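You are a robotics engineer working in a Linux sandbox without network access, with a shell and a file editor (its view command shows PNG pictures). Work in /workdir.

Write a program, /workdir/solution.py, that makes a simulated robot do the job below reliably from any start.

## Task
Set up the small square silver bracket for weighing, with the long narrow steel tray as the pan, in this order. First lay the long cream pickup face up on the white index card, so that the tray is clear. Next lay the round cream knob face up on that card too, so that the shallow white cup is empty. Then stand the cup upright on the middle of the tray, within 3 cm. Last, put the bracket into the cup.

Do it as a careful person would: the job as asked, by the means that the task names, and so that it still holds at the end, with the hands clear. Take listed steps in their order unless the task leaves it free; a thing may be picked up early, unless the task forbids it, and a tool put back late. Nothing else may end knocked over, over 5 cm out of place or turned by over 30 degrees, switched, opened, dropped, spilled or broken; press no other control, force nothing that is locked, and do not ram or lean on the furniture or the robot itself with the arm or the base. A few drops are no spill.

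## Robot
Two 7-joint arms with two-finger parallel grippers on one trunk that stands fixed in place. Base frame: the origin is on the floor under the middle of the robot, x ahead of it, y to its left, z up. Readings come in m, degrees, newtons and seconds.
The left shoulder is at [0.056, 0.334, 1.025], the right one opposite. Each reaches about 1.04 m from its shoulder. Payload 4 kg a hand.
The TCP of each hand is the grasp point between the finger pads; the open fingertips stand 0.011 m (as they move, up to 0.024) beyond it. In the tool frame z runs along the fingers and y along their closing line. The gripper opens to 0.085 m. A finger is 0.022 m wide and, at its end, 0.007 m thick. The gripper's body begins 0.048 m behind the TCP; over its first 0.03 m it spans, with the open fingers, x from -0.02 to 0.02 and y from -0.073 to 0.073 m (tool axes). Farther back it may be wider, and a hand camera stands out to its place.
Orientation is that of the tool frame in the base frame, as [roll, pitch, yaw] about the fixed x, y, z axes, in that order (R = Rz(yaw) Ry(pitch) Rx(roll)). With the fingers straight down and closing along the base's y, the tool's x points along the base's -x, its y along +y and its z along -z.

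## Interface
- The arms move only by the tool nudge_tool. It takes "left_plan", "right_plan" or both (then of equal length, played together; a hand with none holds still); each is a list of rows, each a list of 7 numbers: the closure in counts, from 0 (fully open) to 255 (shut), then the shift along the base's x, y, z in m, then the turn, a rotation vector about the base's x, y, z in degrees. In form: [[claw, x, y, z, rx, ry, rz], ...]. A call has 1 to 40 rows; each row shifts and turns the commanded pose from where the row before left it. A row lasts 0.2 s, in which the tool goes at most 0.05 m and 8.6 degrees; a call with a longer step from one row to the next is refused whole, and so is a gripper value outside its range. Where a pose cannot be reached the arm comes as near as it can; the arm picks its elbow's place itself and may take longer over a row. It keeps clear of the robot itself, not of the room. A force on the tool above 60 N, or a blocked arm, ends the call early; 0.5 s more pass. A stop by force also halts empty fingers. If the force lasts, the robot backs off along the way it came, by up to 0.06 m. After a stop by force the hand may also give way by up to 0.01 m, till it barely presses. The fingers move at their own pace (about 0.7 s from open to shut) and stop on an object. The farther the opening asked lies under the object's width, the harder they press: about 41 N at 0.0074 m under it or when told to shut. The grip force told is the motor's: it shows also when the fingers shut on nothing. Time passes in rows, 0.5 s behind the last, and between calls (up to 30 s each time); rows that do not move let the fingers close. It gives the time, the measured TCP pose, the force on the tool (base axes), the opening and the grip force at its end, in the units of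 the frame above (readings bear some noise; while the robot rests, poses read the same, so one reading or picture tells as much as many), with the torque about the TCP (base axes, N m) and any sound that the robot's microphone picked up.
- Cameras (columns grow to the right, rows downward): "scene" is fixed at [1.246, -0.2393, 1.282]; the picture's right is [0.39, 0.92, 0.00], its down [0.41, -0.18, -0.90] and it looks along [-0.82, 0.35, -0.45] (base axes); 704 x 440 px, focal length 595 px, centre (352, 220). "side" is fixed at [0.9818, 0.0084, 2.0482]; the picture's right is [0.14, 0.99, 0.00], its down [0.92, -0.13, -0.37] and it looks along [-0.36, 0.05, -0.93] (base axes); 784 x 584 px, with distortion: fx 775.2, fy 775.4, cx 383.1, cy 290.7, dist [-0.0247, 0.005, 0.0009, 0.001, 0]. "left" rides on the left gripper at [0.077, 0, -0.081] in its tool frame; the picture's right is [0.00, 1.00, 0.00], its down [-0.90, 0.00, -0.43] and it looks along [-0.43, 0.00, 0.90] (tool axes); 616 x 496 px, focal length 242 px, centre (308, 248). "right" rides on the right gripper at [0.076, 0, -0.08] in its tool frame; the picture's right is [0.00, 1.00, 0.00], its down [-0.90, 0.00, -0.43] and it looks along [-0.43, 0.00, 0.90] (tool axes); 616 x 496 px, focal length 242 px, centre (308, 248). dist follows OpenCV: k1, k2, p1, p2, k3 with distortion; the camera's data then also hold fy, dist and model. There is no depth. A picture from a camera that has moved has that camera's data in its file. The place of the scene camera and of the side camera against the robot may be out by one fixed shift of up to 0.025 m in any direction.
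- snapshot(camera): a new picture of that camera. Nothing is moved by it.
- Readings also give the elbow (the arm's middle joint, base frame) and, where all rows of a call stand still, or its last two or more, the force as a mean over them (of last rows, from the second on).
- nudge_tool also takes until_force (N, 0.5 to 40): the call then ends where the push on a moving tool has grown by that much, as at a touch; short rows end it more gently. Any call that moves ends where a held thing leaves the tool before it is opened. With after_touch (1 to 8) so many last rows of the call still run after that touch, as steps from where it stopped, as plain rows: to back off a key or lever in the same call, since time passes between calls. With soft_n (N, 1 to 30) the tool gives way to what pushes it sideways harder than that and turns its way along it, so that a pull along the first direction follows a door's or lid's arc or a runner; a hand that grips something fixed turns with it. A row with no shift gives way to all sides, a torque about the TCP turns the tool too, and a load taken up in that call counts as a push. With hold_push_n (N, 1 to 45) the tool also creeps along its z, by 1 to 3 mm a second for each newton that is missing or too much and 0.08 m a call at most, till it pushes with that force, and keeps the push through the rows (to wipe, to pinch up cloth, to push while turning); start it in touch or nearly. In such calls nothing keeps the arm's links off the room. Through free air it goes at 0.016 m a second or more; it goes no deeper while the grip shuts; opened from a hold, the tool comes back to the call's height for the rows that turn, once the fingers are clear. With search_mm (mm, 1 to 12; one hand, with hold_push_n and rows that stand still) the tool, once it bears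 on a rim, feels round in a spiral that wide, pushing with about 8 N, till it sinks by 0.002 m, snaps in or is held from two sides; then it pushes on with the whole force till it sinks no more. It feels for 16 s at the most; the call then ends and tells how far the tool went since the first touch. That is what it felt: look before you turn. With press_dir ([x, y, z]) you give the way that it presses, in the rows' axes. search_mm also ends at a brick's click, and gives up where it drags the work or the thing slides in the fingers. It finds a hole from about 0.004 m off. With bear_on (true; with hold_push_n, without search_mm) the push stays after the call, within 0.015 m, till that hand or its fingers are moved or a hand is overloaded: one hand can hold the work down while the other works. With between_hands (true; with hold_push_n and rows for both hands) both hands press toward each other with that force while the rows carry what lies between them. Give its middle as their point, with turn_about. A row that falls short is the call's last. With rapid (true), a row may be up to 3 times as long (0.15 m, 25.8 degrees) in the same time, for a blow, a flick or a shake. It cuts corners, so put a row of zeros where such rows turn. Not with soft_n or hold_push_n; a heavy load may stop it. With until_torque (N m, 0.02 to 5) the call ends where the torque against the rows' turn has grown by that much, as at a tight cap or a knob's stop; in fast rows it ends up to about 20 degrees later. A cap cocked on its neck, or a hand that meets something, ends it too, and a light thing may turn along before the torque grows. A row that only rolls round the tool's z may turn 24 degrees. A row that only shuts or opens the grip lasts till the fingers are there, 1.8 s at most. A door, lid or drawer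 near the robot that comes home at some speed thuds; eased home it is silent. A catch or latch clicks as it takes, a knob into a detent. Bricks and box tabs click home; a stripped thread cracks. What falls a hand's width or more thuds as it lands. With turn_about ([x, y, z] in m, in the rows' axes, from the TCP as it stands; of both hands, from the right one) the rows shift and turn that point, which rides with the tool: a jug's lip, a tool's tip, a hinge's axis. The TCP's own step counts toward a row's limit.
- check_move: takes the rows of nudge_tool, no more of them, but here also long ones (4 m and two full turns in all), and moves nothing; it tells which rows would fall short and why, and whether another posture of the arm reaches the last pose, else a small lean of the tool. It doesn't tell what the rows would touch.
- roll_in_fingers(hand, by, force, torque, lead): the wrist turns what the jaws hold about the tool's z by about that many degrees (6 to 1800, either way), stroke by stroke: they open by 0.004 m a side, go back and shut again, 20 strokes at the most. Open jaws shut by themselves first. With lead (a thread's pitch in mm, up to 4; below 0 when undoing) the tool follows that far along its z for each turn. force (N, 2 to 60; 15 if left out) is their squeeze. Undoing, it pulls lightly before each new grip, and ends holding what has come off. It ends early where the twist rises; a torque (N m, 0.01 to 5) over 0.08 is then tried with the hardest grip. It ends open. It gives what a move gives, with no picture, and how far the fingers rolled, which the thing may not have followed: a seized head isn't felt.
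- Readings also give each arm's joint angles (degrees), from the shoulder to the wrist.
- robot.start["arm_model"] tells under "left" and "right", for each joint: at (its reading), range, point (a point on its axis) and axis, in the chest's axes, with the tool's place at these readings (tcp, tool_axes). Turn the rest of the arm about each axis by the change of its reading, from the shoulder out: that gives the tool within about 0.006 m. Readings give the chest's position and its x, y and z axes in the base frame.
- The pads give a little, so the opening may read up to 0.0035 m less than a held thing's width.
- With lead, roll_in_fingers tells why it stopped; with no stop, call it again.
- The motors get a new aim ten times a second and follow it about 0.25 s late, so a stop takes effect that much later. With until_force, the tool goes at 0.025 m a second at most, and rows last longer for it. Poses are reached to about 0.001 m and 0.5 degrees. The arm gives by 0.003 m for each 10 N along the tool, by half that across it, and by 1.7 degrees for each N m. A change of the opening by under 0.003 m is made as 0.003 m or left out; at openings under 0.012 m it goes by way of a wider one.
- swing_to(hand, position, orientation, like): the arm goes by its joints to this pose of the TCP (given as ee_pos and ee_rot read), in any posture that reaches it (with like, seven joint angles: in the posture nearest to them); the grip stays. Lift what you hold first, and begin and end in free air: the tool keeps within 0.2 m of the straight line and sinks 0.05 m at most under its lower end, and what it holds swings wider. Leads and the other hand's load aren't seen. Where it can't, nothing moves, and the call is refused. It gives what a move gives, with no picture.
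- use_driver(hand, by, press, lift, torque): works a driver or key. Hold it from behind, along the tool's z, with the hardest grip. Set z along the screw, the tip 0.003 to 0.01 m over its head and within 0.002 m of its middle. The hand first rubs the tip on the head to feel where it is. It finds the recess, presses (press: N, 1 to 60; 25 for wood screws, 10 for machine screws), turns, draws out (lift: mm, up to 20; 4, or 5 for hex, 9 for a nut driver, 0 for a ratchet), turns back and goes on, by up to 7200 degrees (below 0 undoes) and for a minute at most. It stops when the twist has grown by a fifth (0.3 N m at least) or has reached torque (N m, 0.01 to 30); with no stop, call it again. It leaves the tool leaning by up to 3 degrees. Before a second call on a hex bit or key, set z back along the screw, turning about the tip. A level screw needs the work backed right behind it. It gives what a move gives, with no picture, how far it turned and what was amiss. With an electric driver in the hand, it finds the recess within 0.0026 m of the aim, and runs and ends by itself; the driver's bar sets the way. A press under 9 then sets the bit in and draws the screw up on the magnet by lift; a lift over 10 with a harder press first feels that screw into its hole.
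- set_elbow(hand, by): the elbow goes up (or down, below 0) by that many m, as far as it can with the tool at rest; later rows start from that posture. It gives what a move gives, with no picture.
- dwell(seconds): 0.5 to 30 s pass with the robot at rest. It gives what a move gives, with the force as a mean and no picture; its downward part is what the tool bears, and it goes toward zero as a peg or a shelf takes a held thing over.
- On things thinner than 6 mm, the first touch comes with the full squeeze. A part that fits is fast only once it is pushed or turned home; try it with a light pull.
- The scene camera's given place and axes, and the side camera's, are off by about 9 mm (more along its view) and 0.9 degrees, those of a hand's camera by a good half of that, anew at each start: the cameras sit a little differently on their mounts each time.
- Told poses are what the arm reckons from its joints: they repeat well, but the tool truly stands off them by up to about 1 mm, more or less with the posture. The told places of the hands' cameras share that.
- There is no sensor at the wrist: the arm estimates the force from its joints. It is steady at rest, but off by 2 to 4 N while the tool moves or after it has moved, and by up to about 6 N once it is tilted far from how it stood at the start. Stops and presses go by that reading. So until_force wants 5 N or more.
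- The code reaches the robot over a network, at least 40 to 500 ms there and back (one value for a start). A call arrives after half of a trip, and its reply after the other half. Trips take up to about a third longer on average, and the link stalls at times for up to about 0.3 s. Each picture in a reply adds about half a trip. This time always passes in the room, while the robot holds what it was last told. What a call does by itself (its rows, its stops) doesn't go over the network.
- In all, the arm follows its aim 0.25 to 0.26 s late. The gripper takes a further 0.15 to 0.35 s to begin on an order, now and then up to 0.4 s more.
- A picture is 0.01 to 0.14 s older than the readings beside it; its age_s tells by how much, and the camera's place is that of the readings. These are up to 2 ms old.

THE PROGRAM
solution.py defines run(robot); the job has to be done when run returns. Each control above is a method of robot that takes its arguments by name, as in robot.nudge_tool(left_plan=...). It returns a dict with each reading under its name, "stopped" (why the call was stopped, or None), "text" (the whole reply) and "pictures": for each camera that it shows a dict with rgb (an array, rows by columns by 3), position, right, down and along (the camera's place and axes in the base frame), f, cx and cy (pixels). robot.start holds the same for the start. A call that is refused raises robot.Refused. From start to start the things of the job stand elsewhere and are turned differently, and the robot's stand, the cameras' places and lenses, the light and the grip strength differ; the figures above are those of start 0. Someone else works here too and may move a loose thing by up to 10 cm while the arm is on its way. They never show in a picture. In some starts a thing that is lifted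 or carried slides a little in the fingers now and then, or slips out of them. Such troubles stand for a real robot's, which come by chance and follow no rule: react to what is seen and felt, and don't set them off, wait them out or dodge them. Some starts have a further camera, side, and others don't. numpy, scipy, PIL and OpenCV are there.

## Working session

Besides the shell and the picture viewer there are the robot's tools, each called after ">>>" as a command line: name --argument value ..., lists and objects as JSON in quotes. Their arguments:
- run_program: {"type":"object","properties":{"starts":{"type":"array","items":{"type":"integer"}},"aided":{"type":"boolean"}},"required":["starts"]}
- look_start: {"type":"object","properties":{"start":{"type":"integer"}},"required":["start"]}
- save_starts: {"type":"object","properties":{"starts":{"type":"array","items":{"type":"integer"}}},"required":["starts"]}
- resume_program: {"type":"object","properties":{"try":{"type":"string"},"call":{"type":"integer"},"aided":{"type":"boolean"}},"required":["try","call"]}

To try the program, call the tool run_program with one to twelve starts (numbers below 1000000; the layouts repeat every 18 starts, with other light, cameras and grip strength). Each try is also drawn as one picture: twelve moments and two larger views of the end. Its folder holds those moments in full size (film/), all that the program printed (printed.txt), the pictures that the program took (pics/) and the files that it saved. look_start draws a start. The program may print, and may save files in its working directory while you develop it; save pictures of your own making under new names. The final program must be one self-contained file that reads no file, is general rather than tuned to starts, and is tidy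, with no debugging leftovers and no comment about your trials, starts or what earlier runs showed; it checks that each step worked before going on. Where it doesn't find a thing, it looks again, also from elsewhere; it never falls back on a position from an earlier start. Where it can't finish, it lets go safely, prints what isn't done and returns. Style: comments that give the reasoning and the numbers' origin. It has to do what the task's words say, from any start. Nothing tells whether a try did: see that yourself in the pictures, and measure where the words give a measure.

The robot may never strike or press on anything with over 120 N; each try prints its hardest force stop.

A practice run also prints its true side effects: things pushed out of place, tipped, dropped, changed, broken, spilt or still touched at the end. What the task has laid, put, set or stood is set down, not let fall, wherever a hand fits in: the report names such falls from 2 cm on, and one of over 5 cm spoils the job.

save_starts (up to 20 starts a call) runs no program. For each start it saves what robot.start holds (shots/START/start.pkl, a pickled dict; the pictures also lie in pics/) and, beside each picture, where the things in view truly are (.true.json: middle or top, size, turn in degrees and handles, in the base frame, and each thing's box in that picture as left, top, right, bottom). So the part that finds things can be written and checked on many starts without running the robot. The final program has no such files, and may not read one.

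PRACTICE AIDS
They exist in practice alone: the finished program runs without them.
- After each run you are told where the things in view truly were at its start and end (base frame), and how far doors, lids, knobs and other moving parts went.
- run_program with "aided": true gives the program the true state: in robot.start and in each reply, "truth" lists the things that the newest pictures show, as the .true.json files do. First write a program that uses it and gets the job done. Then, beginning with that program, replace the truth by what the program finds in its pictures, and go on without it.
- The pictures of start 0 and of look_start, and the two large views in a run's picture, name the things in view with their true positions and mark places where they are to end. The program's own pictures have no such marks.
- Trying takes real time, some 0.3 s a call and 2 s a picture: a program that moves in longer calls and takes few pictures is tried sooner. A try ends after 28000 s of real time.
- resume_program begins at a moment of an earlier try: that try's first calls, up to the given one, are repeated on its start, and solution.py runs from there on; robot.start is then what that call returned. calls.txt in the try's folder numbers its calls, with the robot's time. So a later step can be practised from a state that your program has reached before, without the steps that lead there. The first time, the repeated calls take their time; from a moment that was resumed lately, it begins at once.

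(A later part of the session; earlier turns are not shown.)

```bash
        ways = [dict(width=CUP_WALL, toe=0.011, contact=0.022,
                     aside=sign * (CUP_RADIUS - CUP_WALL / 2)) for sign in (1, -1)]
    else:
        # Across either pair of edges, the fingertips all but on the bench.
        ways = [dict(width=2 * half, toe=0.0004, contact=0.002, yaw=yaw)
                for half, yaw in ((BRACKET_HALF[1], 0.0), (BRACKET_HALF[0], 90.0))]
    most = {"pickup": 30, "knob": 25, "cup": 20, "bracket": 35}[kind]
    return [Grip(kind, lean, **{**way, "cost": way.get("cost", 0.0) + (lean / 20) ** 2})
            for way in ways for lean in range(0, most + 1, 5)]


@dataclass(frozen=True, eq=False)
class Spot:
    """A place for a thing; with no yaw it may be turned any way."""
    xy: np.ndarray
    base: float
    yaw: float = None
    cost: float = 0.0


@dataclass(frozen=True, eq=False)
class Plan:
    hand: str
    grip: Grip
    pick_heading: float
    spot: Spot
    place_heading: float
    cost: float


class Planner:
    def __init__(self, scene, reach):
        self.scene, self.reach = scene, reach

    def stance(self, hand, grip, spots):
        """The cheapest (cost, spot, heading) for a hand to be at one of the spots
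        with this grip. The cost is infinite where it can't."""
        reach, options = self.reach[hand], []
        for spot in spots:
            # The last joint turns 175 degrees either way from the arm's bearing.
            bearing = float(reach.bearing(spot.xy))
            swings = (np.arange(-120, 121, 15) if spot.yaw is None else
                      wrap(spot.yaw - grip.yaw + np.array([0, 180]) - bearing))
            options += [(spot, bearing + swing, spot.cost + (swing / 150) ** 2)
                        for swing in swings if abs(swing) <= 135]
        if not options:
            return math.inf, None, None
        origins = np.array([at_height(spot.xy, spot.base) for spot, _, _ in options])
        headings, cost = (np.array([option[k] for option in options]) for k in (1, 2))
        tcps = origins + turned(grip.tcp, headings)
        hovers = tcps - turned(HOVER * tool_axes(0, grip.lean)[:, 2], headings)
        spare = np.min([reach.spare(at, headings, grip.lean)
                        for at in (tcps, tcps + 0.05 * UP, hovers)], axis=0)
        room, clutter = (values.min(1) for values in self.scene.clearance(
            origins[:, None] + turned(grip.fingers(), headings), grip.kind))
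        # Places are known to about 2 mm; with less room than that the fingers may land on
        # something. Clutter is mapped more roughly, so it is only shunned.
        cost = (cost + np.clip(1 - spare / 0.02, 0, 1) + np.clip(1 - room / 0.008, 0, 1)
                + 10 * (room < 0.002) + 2 * np.clip(1 - clutter / 0.008, 0, 1))
        cost[spare < 0] = math.inf
        best = int(cost.argmin())
        return cost[best], options[best][0], options[best][1]

    def direct(self, thing, spots):
        """The best way for one hand to take a thing to one of the spots, if any."""
        here = [Spot(thing.xy, thing.base, None if thing.kind in ROUND else thing.yaw)]
        best = None
        for hand, grip in itertools.product(HANDS, grips(thing.kind)):
            pick_cost, _, pick_heading = self.stance(hand, grip, here)
            if grip.cost + pick_cost < (best.cost if best else math.inf):
                place_cost, spot, place_heading = self.stance(hand, grip, spots)
                cost = grip.cost + pick_cost + place_cost
                if cost < (best.cost if best else math.inf):
                    best = Plan(hand, grip, pick_heading, spot, place_heading, cost)
        return best

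    def bare_spots(self, kind):
        """Places 3 cm apart with bare bench well around the thing."""
        scene = self.scene
        points = scene.grid.points[::10, ::10].reshape(-1, 2)
        room = np.min([scene.lookup(scene.bare, points)]
                      + [outside(thing, points) for thing in scene.things.values()
                         if thing.kind != kind], axis=0)
        needed = {"cup": 0.075, "pickup": 0.055}.get(kind, 0.04)
        return [Spot(xy, scene.bench) for xy in points[room > needed]]

    def best(self, thing, spots):
        """The next move toward the spots, and whether it ends there. Where no
        hand reaches both places well, the thing goes by way of the bare bench."""
        plan = self.direct(thing, spots)
        best, final = plan, True
        second_grip_cost = 3.0
        total = plan.cost if plan else math.inf
        if total > second_grip_cost + 1:
            def farther_shoulder(spot):
                return max(np.linalg.norm(spot.xy - r.shoulder[:2]) for r in self.reach.values())

            for stop in sorted(self.bare_spots(thing.kind), key=farther_shoulder)[:6]:
                first = self.direct(thing, [stop])
                if first is None or np.linalg.norm(stop.xy - thing.xy) < 0.05:
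                    continue
                second = self.direct(replace(thing, xy=stop.xy, base=stop.base,
                                             yaw=first.place_heading + first.grip.yaw), spots)
                if second and first.cost + second.cost + second_grip_cost < total:
                    best, final, total = first, False, first.cost + second.cost + second_grip_cost
        return best, final


E
cat > src/f_arms.py <<'E'
# ------------------------------------------------------------------ the arms

TOUCH = 6.0     # N; the force estimate wanders by up to 4 N while the tool moves


class Arms:
    """Moves the hands by poses and takes their pictures."""

    def __init__(self, robot):
        self.robot, self.readings = robot, robot.start
        self.claw = dict.fromkeys(HANDS, 0)
        self.mount = dict.fromkeys(HANDS, np.zeros(6))

    def axes(self, hand):
        return Rotation.from_euler("xyz", self.readings[f"{hand}_ee_rot"], degrees=True).as_matrix()

    def pose(self, hand):
        axes = self.axes(hand)
        return Pose(np.array(self.readings[f"{hand}_ee_pos"]),
                    math.degrees(math.atan2(axes[0, 1], -axes[1, 1])),
                    math.degrees(math.atan2(axes[2, 0], -axes[2, 2])))

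    def opening(self, hand):
        return self.readings[f"{hand}_opening"]

    def view(self, hand):
        picture = self.robot.snapshot(camera=hand)["pictures"][hand]
        view = View(hand, picture, self.pose(hand).tcp, self.axes(hand), self.opening(hand))
        view.correct(self.mount[hand])
        return view

    def swing(self, hand, pose):
        """Go to a pose by the joints, into the posture with the elbow up and the
        wrist's joints mid-range, from which every heading that is used is in reach."""
        self.readings = self.robot.swing_to(
            hand=hand, position=pose.tcp.tolist(), like=[0, 20, 0, 90, 0, 50, 0],
            orientation=Rotation.from_matrix(pose.axes).as_euler("xyz", degrees=True).tolist())

    def _rows(self, hand, goal, count):
        start, rows = self.pose(hand), []
        axes = self.axes(hand)
        for share in np.arange(1, count + 1) / count:
            # Headings are not wrapped, so the wrist never turns through its end stop.
            following = tool_axes(start.heading + share * (goal.heading - start.heading),
                                  start.lean + share * (goal.lean - start.lean))
            turn = Rotation.from_matrix(following @ axes.T).as_rotvec(degrees=True)
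            rows.append([self.claw[hand], *((goal.tcp - start.tcp) / count).tolist(),
                         *turn.tolist()])
            axes = following
        return rows

    def move(self, goals, step=0.035, guarded=False):
        """Move hands straight to their goals, by at most `step` a row. Returns why
        they stopped early, or None. Guarded, they stop at a touch."""
        count = 1
        for hand, goal in goals.items():
            start = self.pose(hand)
            turn = math.hypot(goal.heading - start.heading, goal.lean - start.lean)
            count = max(count, math.ceil(np.linalg.norm(goal.tcp - start.tcp) / step),
                        math.ceil(turn / 7))
        rows = {f"{hand}_plan": self._rows(hand, goal, count) for hand, goal in goals.items()}
        guard = {"until_force": TOUCH} if guarded else {}
        for first in range(0, count, 40):
            self.readings = self.robot.nudge_tool(
                **{name: plan[first:first + 40] for name, plan in rows.items()}, **guard)
            if self.readings["stopped"]:
                return self.readings["stopped"]
        return None

    def go(self, goals, step=0.035):
        """A move through free air, which has to arrive."""
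        stopped = self.move(goals, step)
        if stopped:
            raise Trouble(stopped)
        for hand, goal in goals.items():
            if np.linalg.norm(self.pose(hand).tcp - goal.tcp) > 0.008:
                raise Trouble(f"the {hand} hand fell short of its pose")

    def feel(self, hand, goal):
        """Creep to a pose, or as far as a touch; returns the way left. At 1.5 mm
        a row the stop's delay adds about 6 N."""
        self.move({hand: goal}, 0.0015, guarded=True)
        return float(np.linalg.norm(self.pose(hand).tcp - goal.tcp))

    def fingers(self, hand, opening):
        self.claw[hand] = claw_counts(opening)
        self.readings = self.robot.nudge_tool(
            **{f"{hand}_plan": [[self.claw[hand], 0, 0, 0, 0, 0, 0]] * 3})


E
cat > src/g_job.py <<'E'
# ------------------------------------------------------------------ the job

STEPS = {"pickup": "lay the pickup face up on the card",
         "knob": "lay the knob face up on the card",
         "cup": "stand the cup on the middle of the tray",
         "bracket": "put the bracket into the cup"}
GOES_TO = {"pickup": "card", "knob": "card", "cup": "tray", "bracket": "cup"}
ATTEMPTS = 8        # at each step, counting stops on the way

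# Poses of the left hand (x, y, z, heading, lean); the right one mirrors them.
# They stay about as high as the hands start. Wide turns and leans let the
# calibration tell a camera's shift from its tilt and from the bench's height.
ROUND_OF_VIEWS = ((0.62, 0.22, 1.08, 0, 25), (0.66, 0.16, 1.02, -70, 25),
                  (0.66, 0.22, 1.00, -10, 5), (0.66, 0.20, 1.02, 70, 15),
                  (0.60, 0.18, 1.02, -10, 45), (0.50, 0.24, 1.06, 0, 25))
PARKED = (0.48, 0.42, 1.08, 0, 10)


def mirrored_poses(x, y, z, heading, lean):
    return {hand: Pose(np.array([x, side * y, z]), side * heading, lean)
            for hand, side in SIDE.items()}


class Job:
    def __init__(self, robot):
        self.arms = Arms(robot)
        self.reach = {hand: Reach(robot.start, hand) for hand in HANDS}
        self.scene = self.planner = None
        self.held = None        # (hand, grip) while the fingers may have something

    # ---- looking

    def views_from(self, poses):
        views = []
        for pose in poses:
            self.arms.go(mirrored_poses(*pose))
            views += [self.arms.view(hand) for hand in HANDS]
        return views

    def prepare(self):
        """Bring the arms into their working posture, calibrate, and find the things."""
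        for hand, pose in mirrored_poses(*ROUND_OF_VIEWS[0]).items():
            self.arms.swing(hand, pose)
        views = self.views_from(ROUND_OF_VIEWS)
        self.arms.mount, bench, agreeing = calibrate(views)
        if agreeing < 100:      # a sound calibration has several hundred
            raise Trouble("the bench could not be made out in the pictures")
        self.scene = Scene(bench)
        self.planner = Planner(self.scene, self.reach)
        self.scene.update(views)

    def overview(self, needed):
        """Find all things anew from above. If a needed one is missing, look from
        all around."""
        self.raise_hands()
        things = self.scene.things
        middle = np.mean([thing.xy for thing in things.values()], 0) if things else BENCH_MIDDLE
        x = float(np.clip(middle[0], 0.56, 0.76))
        self.scene.update(self.views_from([(x - 0.09, 0.22, 1.06, 0, 25),
                                           (x - 0.14, 0.18, 1.00, -10, 40)]))
        if not set(needed) <= set(self.scene.things):
            self.scene.update(self.views_from(ROUND_OF_VIEWS))

    def confirm(self, kind, views, within=0.012):
        """Find a thing close to where it was last seen, or raise Trouble."""
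        known = self.scene.things[kind]
        thing = best_fit(kind, views, known.base, known.xy, within, count=2)
        # Glare may hide half of an outline. Where it was expected, that is enough.
        expected = (np.linalg.norm(thing.xy - known.xy) < 0.004
                    and (kind in ROUND or abs(wrap(thing.yaw - known.yaw, 180)) < 5))
        if thing.score < ENOUGH[kind] * (0.75 if expected else 1):
            raise Trouble(f"the {kind} is not seen where it was")
        self.scene.things[kind] = thing
        return thing

    # ---- what is asked

    def done(self, kind):
        things = self.scene.things
        if kind not in things or GOES_TO[kind] not in things:
            return False
        thing, place = things[kind], things[GOES_TO[kind]]
        if kind == "cup":
            # Half of the 3 cm along the tray; across it the cup has to span both rims.
            return bool(np.all(np.abs(place.local(thing.xy)) < (0.015, 0.006)))
        if kind == "bracket":
            return outside(place, thing.xy) < -CUP_WALL
        return outside(place, thing.world(OUTLINES[kind][:, :2])).max() < 0

    def spots(self, kind):
        """The places where a thing may end, for the planner to choose from."""
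        place = self.scene.things[GOES_TO[kind]]
        if kind in ("cup", "bracket"):
            return [Spot(place.xy, self.scene.base_at(kind, place.xy))]
        if kind == "pickup":
            # Along the card in one half of it, which leaves the other half to the
            # knob. The far half is better, as the hands lean in from the near one.
            spots = [Spot(place.world((u, v)), place.base, place.yaw + turn,
                          0.3 * (place.world((u, v))[0] < place.xy[0]) + abs(turn) / 20)
                     for u in (-0.008, 0.008) for v in (-0.014, 0.014) for turn in (-10, 0, 10)]
        else:
            spots = [Spot(place.world((u, v)), place.base, None, 10 * math.hypot(u, v))
                     for u in np.linspace(-0.036, 0.036, 7) for v in np.linspace(-0.018, 0.018, 5)]
        others = [thing for thing in self.scene.things.values()
                  if thing.kind not in (kind, "card")]

        def room(spot):
            edge = Thing(kind, spot.xy, spot.yaw or 0.0, spot.base).world(OUTLINES[kind][:, :2])
            return min(outside(other, edge).min() for other in others)

        return [spot for spot in spots if room(spot) > 0.005]

    # ---- moving

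    def raise_hands(self):
        """Draw low hands back along their fingers till the tips clear all things."""
        for hand in HANDS:
            pose = self.arms.pose(hand)
            missing = self.scene.bench + 0.1 - pose.tcp[2]
            if missing > 0.005:
                self.arms.move({hand: pose.back(missing / math.cos(math.radians(pose.lean)))}, 0.02)
            if self.arms.claw[hand]:
                self.arms.fingers(hand, 1.0)

    def travel(self, hand, pose):
        """Take one empty hand to a pose above the things and park the other."""
        self.raise_hands()
        other, = set(HANDS) - {hand}
        parked = mirrored_poses(*PARKED)[other]
        if np.linalg.norm(self.arms.pose(other).tcp - parked.tcp) > 0.02:
            self.arms.go({other: parked})
        self.arms.go({hand: pose})

    def pick(self, plan):
        """Take hold of the plan's thing, looking at it twice on the way down."""
        arms, hand, grip, kind = self.arms, plan.hand, plan.grip, plan.grip.kind

        def aim():
            thing, heading = self.scene.things[kind], plan.pick_heading
            if kind not in ROUND:
                heading += wrap(thing.yaw - grip.yaw - heading, 180)
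            return grip.pose(thing.xy, thing.base, heading)

        self.travel(hand, aim().back(HOVER))
        views = [arms.view(hand)]
        thing = self.confirm(kind, views)
        # Stop 12 mm over the thing and its neighbours, for a last look.
        over = self.scene.top_along(thing.xy, thing.xy, None, 0.05) + 0.012 - thing.base - grip.toe
        arms.claw[hand] = claw_counts(grip.opening)
        arms.go({hand: aim().back(over / math.cos(math.radians(grip.lean)))}, 0.012)
        arms.fingers(hand, grip.opening)
        self.confirm(kind, [arms.view(hand)], 0.006)

        goal = aim()
        swing = tip_reach(grip.width) - tip_reach(grip.opening)
        if kind == "bracket":
            # It is too thin to trust a computed height, so feel for what it lies on.
            left = arms.feel(hand, goal.back(-0.006)) - 0.006 + swing + grip.toe
        else:
            left = arms.feel(hand, goal) + swing
        if left > grip.contact - grip.toe + (0.001 if kind == "bracket" else swing):
            raise Trouble(f"the fingers met something on their way down to the {kind}")
        if arms.readings["stopped"]:
            # The tips swing forward as they close, and must not press then.
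            arms.move({hand: arms.pose(hand).up(swing + 0.0004)})
        self.held = hand, grip
        arms.fingers(hand, grip.width - 0.008)      # 8 mm under gives the full squeeze
        self.check_grip()

    def check_grip(self):
        hand, grip = self.held
        # The pads give, so the opening may read up to 3.5 mm less than the width.
        if not -0.004 < self.arms.opening(hand) - grip.width < 0.005:
            raise Trouble(f"the {grip.kind} is not squarely between the fingers")

    def in_hand(self, view, rise):
        """The held thing as the hand's camera shows it."""
        hand, grip = self.held
        pose = self.arms.pose(hand)
        xy = pose.tcp[:2] - turned(grip.tcp, pose.heading)[0, :2]
        thing = best_fit(grip.kind, [view], pose.tcp[2] - rise, xy, 0.008, count=2)
        return thing

    def carry(self, plan, final):
        """Take the held thing to its spot, set it down, and see that it lies there."""
        arms, scene, hand, grip, kind = self.arms, self.scene, plan.hand, plan.grip, plan.grip.kind
        thing, spot, heading = scene.things[kind], plan.spot, plan.place_heading
        start = arms.pose(hand)
        rise = start.tcp[2] - thing.base
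        # Carry low, 12 mm over what lies on the way, so that a slip does no harm.
        width = {"cup": 0.08, "pickup": 0.06}.get(kind, 0.045)
        level = scene.top_along(thing.xy, spot.xy, kind, width) + 0.012
        level = max(level, thing.base + 0.015)
        arms.go({hand: start.up(level - thing.base)}, 0.008)
        self.check_grip()
        self.in_hand(arms.view(hand), rise)
        arms.go({hand: grip.pose(spot.xy, level, heading)}, 0.018)
        self.check_grip()
        view = arms.view(hand)
        self.in_hand(view, rise)

        goal = grip.pose(spot.xy, spot.base, heading)
        goal = goal.up(spot.base + rise - 0.001 - goal.tcp[2])
        arms.feel(hand, goal)
        self.let_go()
        scene.things[kind] = Thing(kind, spot.xy, heading + grip.yaw, spot.base)
        self.confirm(kind, [arms.view(hand)])

    def let_go(self):
        hand, grip = self.held
        self.arms.fingers(hand, max(grip.opening, self.arms.opening(hand) + GAP))
        self.held = None
        self.arms.move({hand: self.arms.pose(hand).back(HOVER)}, 0.012)
        self.arms.fingers(hand, 1.0)

    def put_down_here(self):
        """After trouble: lower whatever the fingers may hold till it rests, and let go."""
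        if self.held:
            hand, grip = self.held
            pose = self.arms.pose(hand)
            if self.arms.opening(hand) > grip.width - 0.004:
                self.arms.feel(hand, pose.up(self.scene.bench + grip.tcp[2] - pose.tcp[2]))
            self.let_go()

    def attempt(self, kind):
        """One pick and place toward a step's goal."""
        for name in (kind, GOES_TO[kind]):
            if name not in self.scene.things:
                raise Trouble(f"the {name} has not been found")
        plan, final = self.planner.best(self.scene.things[kind], self.spots(kind))
        if plan is None:
            raise Trouble(f"no hand can take the {kind} to its place")
        self.pick(plan)
        self.carry(plan, final)

    def work(self):
        """Always do the first step that does not hold, till a fresh look shows all done."""
        attempts, fresh = dict.fromkeys(STEPS, 0), True
        while True:
            kind = next((kind for kind in STEPS if not self.done(kind)), None)
            if kind is None and fresh:
                return
            if kind is not None:
                attempts[kind] += 1
                if attempts[kind] > ATTEMPTS:
                    return
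                try:
                    self.attempt(kind)
                    fresh = False
                    continue
                except Trouble as trouble:
                    print(f"{STEPS[kind]}: {trouble}")
                    self.put_down_here()
            self.overview(OUTLINES)
            fresh = True


def run(robot):
    job = Job(robot)
    job.prepare()
    job.work()
    left = [words for kind, words in STEPS.items() if not job.done(kind)]
    print("Not done: " + "; ".join(left) if left else "All four steps are done.")
E
cat > dev/wrap.py <<'E'


# ======== dev logging (not in the final program)
import pickle as _pk, traceback as _tb
np.set_printoptions(precision=4,suppress=True,linewidth=200)
_N={'card':'white index card','tray':'steel iron tray','cup':'white parts cup','knob':'control knob','pickup':'cream spare pickup','bracket':'jack bracket'}
_S=dict(shots=[],truth={},last=None,job=None,calls=0,tag='cal')
def _log(*a): print(f"[{_S['last']['time_s']:5.1f} c{_S['calls']}]",*a)
class _R:
    def __init__(s,r): s._r=r; s.start=r.start; s.Refused=r.Refused; _S['last']=r.start; s._note(r.start)
    def _note(s,rep):
        if 'left_ee_pos' in rep: _S['last']=rep
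        for t in rep.get('truth') or []:
            if 'centre' in t and t['name'] in _N.values():
                _S['truth'][t['name']]=t
    def __getattr__(s,n):
        def f(**k):
            rep=getattr(s._r,n)(**k); s._note(rep); _S['calls']+=1
            if n=='snapshot':
                c=k['camera']; _S['shots'].append(dict(cam=c,tag=_S['tag'],pic=rep['pictures'][c],rep={a:b for a,b in _S['last'].items() if a not in('pictures','truth','arm_model')},truth=dict(_S['truth'])))
            elif rep.get('stopped'): _log('   stop:',rep['stopped'][:90],[(_S['last'][h+'_ee_pos'],_S['last'][h+'_wrist_force']) for h in HANDS if h+'_plan' in k])
            for a in rep:
                if 'sound' in a or 'heard' in a: _log('   ',a,rep[a])
            return rep
        return f
def _ts(t):
    if t is None: return 'None'
    s=f'{t.kind} {t.xy} {t.yaw:.0f} b{t.base:.4f} sc{t.score:.2f} seen{t.seen:.2f}'
    T=_S['truth'].get(_N[t.kind])
    if T: s+=f" | err {np.round((t.xy-T['centre'][:2])*1000,1)} dz{(t.base-T['foot_top_z'][0])*1000:.1f} yaw{0 if t.kind in ROUND else wrap(t.yaw-T['yaw'],180):.0f} tilt{T['tilt']}"
    return s
def _hook(cls,name,after=None,before=None):
    if not hasattr(cls,name): return
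    f=getattr(cls,name)
    def g(self,*a,**k):
        if before: before(self,*a)
        r=f(self,*a,**k)
        if after: after(self,r,*a)
        return r
    setattr(cls,name,g)
def _tag(t): _S['tag']=t
_bf=best_fit
def best_fit(*a,**k):
    r=_bf(*a,**k); _log(f"   fit#{len(_S['shots'])-1}",_ts(r)); return r
_hook(Scene,'update',lambda s,r,*a:[_log('  scene',_ts(s.things.get(k))) for k in _N])
_hook(Planner,'best',lambda s,r,*a:_log('PLAN',r[1],r[0] and (r[0].hand,r[0].grip.kind,'lean',r[0].grip.lean,'toe',round(r[0].grip.toe,4),'h',round(r[0].pick_heading),round(r[0].place_heading),r[0].spot.xy,round(float(r[0].cost),2))))
_hook(Job,'pick',before=lambda s,p:_tag('pick '+p.grip.kind))
_hook(Job,'carry',before=lambda s,p,*a:_tag('carry '+p.grip.kind))
_hook(Job,'overview',before=lambda s,*a:_tag('overview'))
_hook(Job,'check_grip',before=lambda s:_log('   grip',s.arms.opening(s.held[0]),s.arms.readings[s.held[0]+'_finger_force'],s.arms.pose(s.held[0]).tcp))
_hook(Arms,'feel',lambda s,r,*a:_log('   feel left',round(r*1000,1),s.pose(a[0]).tcp,s.readings[a[0]+'_wrist_force']))
_hook(Job,'prepare',lambda s,r:(_pk.dump((s.arms.mount,s.scene.bench),open('cal.pkl','wb')),_log('bench',s.scene.bench)))
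_run=run
def run(robot):
    try: _run(_R(robot))
    except Exception: _tb.print_exc(); print(_tb.format_exc()); raise
    finally:
        _pk.dump(_S['shots'],open('shots.pkl','wb'))
        print('.'*2200)
E
cat > dev/build.py <<'E'
import glob,sys
s=''.join(open(f).read() for f in sorted(glob.glob('/workdir/src/*.py')))
for a in sys.argv[1:]: s+=open(f'/workdir/dev/{ {"dev":"wrap"}.get(a,a)}.py').read()
compile(s,'solution.py','exec'); open('/workdir/solution.py','w').write(s)
E
sed -i "s/        print('.'\*2200)//" dev/wrap.py
cat > dev/t_plan.py <<'E'
exec(open('dev/off.py').read())
ims=[]
for run in sorted(glob.glob('runs/006_*')):
    V,z=loadc(run); t=time.time()
    class Rb: start=pickle.load(open('shots/0/start.pkl','rb'))
    j=Job(Rb); j.scene=Scene(z); j.scene.update(V[2:12]); j.planner=Planner(j.scene,j.reach); print(run,list(j.scene.things),round(time.time()-t,1))
    ims.append(np.dstack([np.clip(j.scene.bare*4000,0,255),np.clip(j.scene.off_clutter*8000,0,255),j.scene.bare*0]).astype(np.uint8))
    for k in STEPS:
        for _ in range(3):
            t=time.time(); p,f=j.planner.best(j.scene.things[k],j.spots(k))
            if p is None: print('none',k); break
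            print('  ',k,f,p.hand,p.grip.lean,round(p.grip.toe,4),round(p.pick_heading),round(p.place_heading),p.spot.xy,round(p.cost,2),round(time.time()-t,1))
            j.scene.things[k]=Thing(k,p.spot.xy,p.place_heading+p.grip.yaw,p.spot.base)
            if f: break
cv2.imwrite('/tmp/a.png',tile(ims,3))
E
python3 dev/t_plan.py; python3 dev/build.py dev
```

```text
runs/006_start1 ['card', 'tray', 'cup', 'pickup', 'knob', 'bracket'] 11.9
   pickup True right 20 0.004 91 90 [ 0.67 -0.23] 2.26 0.0
   knob True left 20 0.003 -5 -28 [ 0.64 -0.2 ] 2.36 0.0
   cup True left 0 0.011 -5 -42 [0.65 0.03] 0.01 0.0
   bracket True left 15 0.0004 -38 -27 [0.65 0.03] 0.94 0.0
runs/006_start16 ['card', 'tray', 'cup', 'pickup', 'knob', 'bracket'] 11.5
   pickup True right 0 0.0092 83 90 [ 0.57 -0.18] 2.39 0.0
   knob True left 5 0.003 -15 -1 [ 0.54 -0.17] 0.78 0.0
   cup True left 0 0.011 0 -27 [0.56 0.08] 0.0 0.0
   bracket True left 0 0.0004 -54 -27 [0.56 0.08] 0.18 0.0
runs/006_start17 ['card', 'tray', 'cup', 'pickup', 'knob', 'bracket'] 11.7
   pickup True left 25 0.0092 -96 -80 [ 0.69 -0.13] 5.34 0.3
   knob True left 25 0.003 4 -3 [ 0.72 -0.1 ] 2.47 0.0
   cup True left 0 0.011 4 -32 [0.7  0.13] 0.01 0.0
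   bracket True left 5 0.0004 -40 -17 [0.7  0.13] 2.29 0.0
runs/006_start2 ['card', 'tray', 'cup', 'pickup', 'knob', 'bracket'] 11.9
   pickup True right 0 0.004 90 90 [ 0.67 -0.28] 0.91 0.0
   knob True right 25 0.003 43 3 [ 0.64 -0.3 ] 2.79 0.0
   cup True left 5 0.011 -9 -30 [ 0.65 -0.02] 0.06 0.0
   bracket True right 5 0.0004 -7 28 [ 0.65 -0.02] 0.37 0.0
runs/006_start3 ['card', 'tray', 'cup', 'pickup', 'knob', 'bracket'] 11.9
   pickup True right 15 0.004 72 90 [ 0.57 -0.23] 1.57 0.0
   knob True left 10 0.003 -21 -18 [ 0.54 -0.2 ] 1.06 0.0
   cup True left 0 0.011 -6 -31 [0.55 0.03] 0.0 0.0
   bracket True right 0 0.0004 79 36 [0.55 0.03] 0.29 0.0
runs/006_start4 ['card', 'tray', 'cup', 'pickup', 'knob', 'bracket'] 12.8
   pickup True right 5 0.004 116 90 [ 0.62 -0.18] 1.32 0.0
   knob True left 10 0.003 0 -13 [ 0.59 -0.15] 1.08 0.0
   cup True left 0 0.011 0 -25 [0.61 0.08] 0.0 0.0
   bracket True right 5 0.0004 66 37 [0.61 0.08] 0.35 0.0
```

View /tmp/a.png

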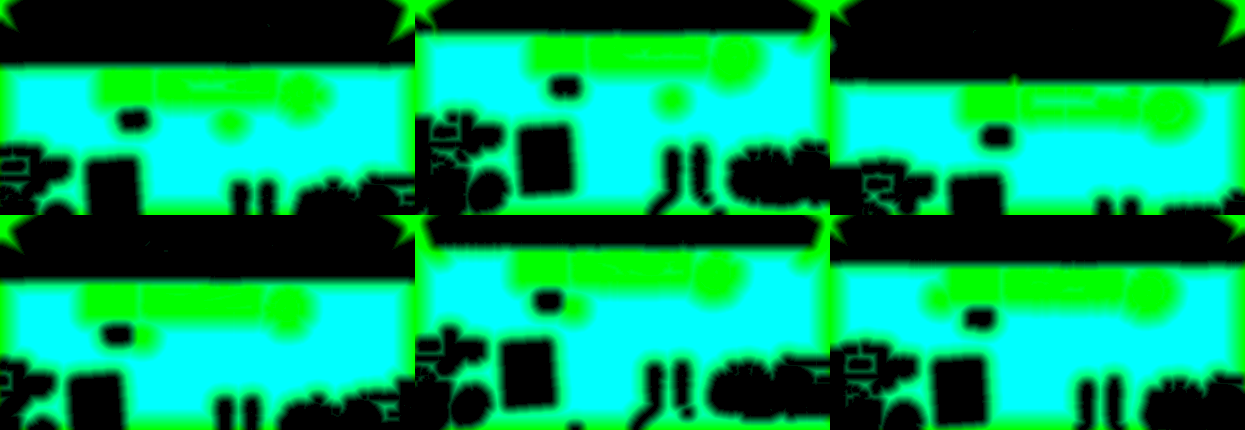

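```bash
cd /workdir && ls -la . src dev && wc -l src/* && cat src/a_head.py src/b_view.py
```

```text
.:
total 92
drwxr-xr-x  8 agent agent  4096 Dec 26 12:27 .
drwxr-xr-x 22 root  root   4096 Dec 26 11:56 ..
drwxr-xr-x  2 agent agent  4096 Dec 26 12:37 dev
drwxr-xr-x  2 agent agent  4096 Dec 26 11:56 pics
drwxr-xr-x 11 agent agent  4096 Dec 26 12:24 runs
drwxr-xr-x 40 agent agent  4096 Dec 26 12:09 shots
-rw-r--r--  1 agent agent 55187 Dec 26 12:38 solution.py
drwxr-xr-x  2 agent agent  4096 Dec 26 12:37 src
drwxr-xr-x  3 agent agent  4096 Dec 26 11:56 start0

dev:
total 56
drwxr-xr-x 2 agent agent 4096 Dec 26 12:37 .
drwxr-xr-x 8 agent agent 4096 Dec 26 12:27 ..
-rw-r--r-- 1 agent agent  250 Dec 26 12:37 build.py
-rw-r--r-- 1 agent agent 1818 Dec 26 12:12 exlib.py
-rw-r--r-- 1 agent agent  526 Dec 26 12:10 kin.py
-rw-r--r-- 1 agent agent  992 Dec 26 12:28 off.py
-rw-r--r-- 1 agent agent  720 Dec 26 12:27 t_cal.py
-rw-r--r-- 1 agent agent  892 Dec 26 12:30 t_find.py
-rw-r--r-- 1 agent agent  947 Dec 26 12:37 t_plan.py
-rw-r--r-- 1 agent agent 1783 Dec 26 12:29 t_prof.py
-rw-r--r-- 1 agent agent  472 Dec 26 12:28 t_v.py
-rw-r--r-- 1 agent agent  656 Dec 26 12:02 tools_list.py
-rw-r--r-- 1 agent agent  422 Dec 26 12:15 v.py
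-rw-r--r-- 1 agent agent 3267 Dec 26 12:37 wrap.py

src:
total 72
drwxr-xr-x 2 agent agent  4096 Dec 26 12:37 .
drwxr-xr-x 8 agent agent  4096 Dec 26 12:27 ..
-rw-r--r-- 1 agent agent  2329 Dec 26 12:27 a_head.py
-rw-r--r-- 1 agent agent  8328 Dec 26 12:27 b_view.py
-rw-r--r-- 1 agent agent  8356 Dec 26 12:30 c_find.py
-rw-r--r-- 1 agent agent  6764 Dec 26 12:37 d_scene.py
-rw-r--r-- 1 agent agent  9975 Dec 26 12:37 e_plan.py
-rw-r--r-- 1 agent agent  4096 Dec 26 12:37 f_arms.py
-rw-r--r-- 1 agent agent 12072 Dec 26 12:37 g_job.py
   69 src/a_head.py
  180 src/b_view.py
  171 src/c_find.py
  133 src/d_scene.py
  214 src/e_plan.py
   90 src/f_arms.py
  263 src/g_job.py
 1120 total
"""Set up the bracket for weighing.

The pickup and then the knob go onto the index card, the emptied cup onto the
middle of the tray, and the bracket into the cup.

Everything is found with the two hand cameras, which are first calibrated
against the bench. Each thing is looked at again right before it is gripped,
and each step is checked in a picture; a step that does not hold is redone.

Lengths are in m and angles in degrees, in the robot's base frame.
"""
import itertools
import math
from dataclasses import dataclass, replace

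import cv2
import numpy as np
from scipy.optimize import least_squares, minimize
from scipy.spatial.transform import Rotation

HANDS = ("left", "right")
SIDE = {"left": 1, "right": -1}         # sign of y on each hand's side
UP = np.array([0.0, 0.0, 1.0])


class Trouble(Exception):
    """An attempt went wrong; the job goes on from a fresh look."""


def turn2(angle):
    c, s = math.cos(math.radians(angle)), math.sin(math.radians(angle))
    return np.array([[c, -s], [s, c]])


def wrap(angle, period=360.0):
    return (angle + period / 2) % period - period / 2


def at_height(xy, z):
    xy = np.asarray(xy, float)
    return np.concatenate([xy, np.broadcast_to(np.asarray(z, float)[..., None],
                                               xy.shape[:-1] + (1,))], axis=-1)


# ------------------------------------------------------------------ the gripper

FINGER_HALF_WIDTH = 0.011


def tip_reach(opening):
    """How far the fingertips stand beyond the TCP. They swing forward as they
    close; the table was taken by touching a bench at each opening."""
    return float(np.interp(opening, [0.0, 0.021, 0.031, 0.041, 0.058, 0.085],
                           [0.0224, 0.0224, 0.0217, 0.0206, 0.0178, 0.0092]))


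def claw_counts(opening):
    """The closure for an opening: 85.2 mm at 0, and 0.337 mm less a count."""
    return int(np.clip(round((0.0852 - opening) / 0.000337), 0, 255))


def tool_axes(heading, lean):
    """Tool axes (as columns) with a level closing line. The camera's side of
    the hand faces `heading`, and the fingers lean that way from straight down,
    which raises the camera and brings the wrist back toward the shoulder."""
    turn = Rotation.from_euler("yz", [-lean, heading], degrees=True)
    return turn.as_matrix() * [1.0, -1.0, -1.0]


# ------------------------------------------------------------------ pictures

class View:
    """A hand camera's picture, with the place that it was taken from."""

    def __init__(self, hand, picture, tcp, axes, opening):
        self.hand, self.tcp, self.axes, self.opening = hand, tcp, axes, opening
        self.rgb = np.ascontiguousarray(picture["rgb"])
        self.grey = cv2.cvtColor(self.rgb, cv2.COLOR_RGB2GRAY).astype(np.float32)
        self.f = picture["f"]
        # OpenCV counts from the first pixel's middle, the camera from its corner.
        self.centre = np.array([picture["cx"], picture["cy"]]) - 0.5
        self.told_eye = np.array(picture["position"], float)
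        self.told_frame = np.array([picture[k] for k in ("right", "down", "along")], float).T
        self.correct(np.zeros(6))

    def placed(self, mount):
        """The camera's place and axes, given its mount's error: a shift and a
        turn (radians), both in the camera's own axes."""
        return (self.told_eye + self.told_frame @ mount[:3],
                self.told_frame @ cv2.Rodrigues(np.array(mount[3:]))[0])

    def correct(self, mount):
        self.eye, self.frame = self.placed(mount)
        self.open_sight = self._beside_gripper()

    def pixels(self, points):
        local = (points - self.eye) @ self.frame
        return self.centre + self.f * local[..., :2] / np.maximum(local[..., 2:], 1e-3)

    def _beside_gripper(self):
        """1 where the picture shows the room, 0 where it shows the hand."""
        mask = np.ones(self.grey.shape, np.uint8)
        tip, gap = tip_reach(self.opening), self.opening / 2
        # Cross-sections (z, inner y, outer y, half width) from a fingertip back
        # to the gripper's body, 1 to 2 mm larger than the parts.
        cuts = [(tip + 0.003, gap - 0.001, gap + 0.010, 0.012),
                (tip - 0.018, gap - 0.001, gap + 0.016, 0.013),
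                (tip - 0.040, gap - 0.002, gap + 0.030, 0.018),
                (-0.050, 0.0, 0.075, 0.022), (-0.075, 0.0, 0.075, 0.040)]
        for sign, pair in itertools.product((1, -1), zip(cuts, cuts[1:])):
            corners = np.array([(x, sign * y, z) for z, inner, outer, half in pair
                                for y in (inner, outer) for x in (half, -half)])
            outline = np.clip(self.pixels(self.tcp + corners @ self.axes.T), -5000, 5000)
            cv2.fillConvexPoly(mask, cv2.convexHull(outline.astype(np.int32)), 0)
        return mask

    def from_above(self, grid, z, image=None):
        """The picture redrawn on a level grid at height z, and where it is valid."""
        uv = self.pixels(at_height(grid.points, z)).astype(np.float32)
        image = self.grey if image is None else image
        return (cv2.remap(image, uv, None, cv2.INTER_LINEAR, borderMode=cv2.BORDER_REPLICATE),
                cv2.remap(self.open_sight, uv, None, cv2.INTER_NEAREST) > 0)


class Grid:
    """A level raster around a point; rows run along x and columns along y."""

    def __init__(self, middle, half_size, cell):
        self.cell = cell
        half = np.ceil(np.broadcast_to(half_size, 2) / cell).astype(int)
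        self.origin = np.asarray(middle, float) - half * cell
        self.shape = tuple(2 * half + 1)
        self.points = self.place(np.moveaxis(np.indices(self.shape), 0, -1))

    def place(self, index):
        return self.origin + np.asarray(index) * self.cell


def blur(image, sigma):
    return cv2.GaussianBlur(image, (0, 0), sigma)


def shrink(mask, cells):
    return cv2.erode(mask.astype(np.uint8), np.ones((2 * cells + 1,) * 2, np.uint8),
                     borderValue=0) > 0


# ------------------------------------------------------------------ calibration

# The stretch in front of the robot that the hands can see and, in part, reach.
BENCH_MIDDLE, BENCH_HALF_SIZE = (0.72, 0.0), (0.32, 0.62)


def texture(view, grid, z):
    """Fine detail of the plane at height z, whatever the exposure."""
    image, valid = view.from_above(grid, z)
    image = np.log(image + 20)
    return blur(image, 1.0) - blur(image, 4.0), valid


def rough_bench_height(views):
    """The height at which the redrawn pictures agree best. The cells are as
    coarse as the cameras' errors, so that those do not matter yet."""
    grid = Grid(BENCH_MIDDLE, BENCH_HALF_SIZE, 0.006)

    def agreement(z):
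        layers = np.array([np.clip(detail, -0.1, 0.1) * shrink(valid, 3)
                           for detail, valid in (texture(v, grid, z) for v in views)])
        return (layers.sum(0) ** 2).sum() / (layers ** 2).sum()

    # The bench lies somewhere under the fingertips of the lowest view.
    lowest = min(v.tcp[2] for v in views)
    return max(np.arange(lowest - 0.45, lowest - 0.04, 0.008), key=agreement)


def matched_spots(views, z, cell, search):
    """Spots of the bench seen in two views: (first, second, ray, ray) for each
    pair of views, with the rays in the cameras' axes."""
    grid, patch = Grid(BENCH_MIDDLE, BENCH_HALF_SIZE, cell), 8
    layers = [texture(v, grid, z) for v in views]
    usable = [shrink(valid, patch + search) for _, valid in layers]
    pairs = []
    for i, first in enumerate(views):
        corners = cv2.goodFeaturesToTrack(layers[i][0], 150, 1e-4, 12, blockSize=7,
                                          mask=usable[i].astype(np.uint8))
        corners = [] if corners is None else corners[:, 0, ::-1].astype(int)
        for j in range(i + 1, len(views)):
            found = []
            for r, c in corners:
                if not usable[j][r, c]:
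                    continue
                wide = patch + search
                fit = cv2.matchTemplate(
                    layers[j][0][r - wide:r + wide + 1, c - wide:c + wide + 1],
                    layers[i][0][r - patch:r + patch + 1, c - patch:c + patch + 1],
                    cv2.TM_CCOEFF_NORMED)
                a, b = np.unravel_index(fit.argmax(), fit.shape)
                if fit[a, b] > 0.6 and 0 < a < 2 * search and 0 < b < 2 * search:
                    found.append([(r, c), (r - search + a + summit(fit[a - 1:a + 2, b]),
                                           c - search + b + summit(fit[a, b - 1:b + 2]))])
            if found:
                spots = at_height(grid.place(found), z)
                pairs.append((first, views[j], (spots[:, 0] - first.eye) @ first.frame,
                              (spots[:, 1] - views[j].eye) @ views[j].frame))
    return pairs


def summit(three):
    """Offset of the top of the parabola through three samples."""
    return 0.5 * (three[2] - three[0]) / max(2 * three[1] - three[0] - three[2], 1e-9)


def calibrate(views):
    """Each hand camera's mount error and the bench's height: the values with
    which rays to one spot from different poses meet on one level plane.
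    Returns them with the number of spots that agree to 1 mm."""
    guess = np.append(np.zeros(12), rough_bench_height(views))
    # The mounts are known to about 5 mm and 0.5 degrees.
    spread = np.tile([0.005] * 3 + [math.radians(0.5)] * 3, 2)

    def mounts(values):
        return dict(zip(HANDS, values[:12].reshape(2, 6)))

    def gaps(values, pairs):
        placed = {view: view.placed(mounts(values)[view.hand]) for view in views}

        def landing(view, rays):
            eye, frame = placed[view]
            rays = rays @ frame.T
            return eye[:2] + rays[:, :2] * (values[12] - eye[2]) / rays[:, 2:]

        return np.concatenate([landing(a, ray_a) - landing(b, ray_b)
                               for a, b, ray_a, ray_b in pairs])

    # Coarse to fine. The Cauchy loss sheds spots that lie above the bench or
    # have been moved between two pictures.
    for cell, search, scatter in ((0.003, 10, 0.003), (0.0015, 4, 0.001), (0.0012, 3, 0.0004)):
        pairs = matched_spots(views, guess[12], cell, search)
        if not pairs:
            return mounts(guess), guess[12], 0
        guess = least_squares(
            lambda values: np.append(gaps(values, pairs) / scatter, 0.5 * values[:12] / spread),
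            guess, loss="cauchy", x_scale=0.005, max_nfev=40).x
        for view in views:
            view.correct(mounts(guess)[view.hand])
    agreeing = int((np.linalg.norm(gaps(guess, pairs), axis=1) < 0.001).sum())
    return mounts(guess), guess[12], agreeing
```

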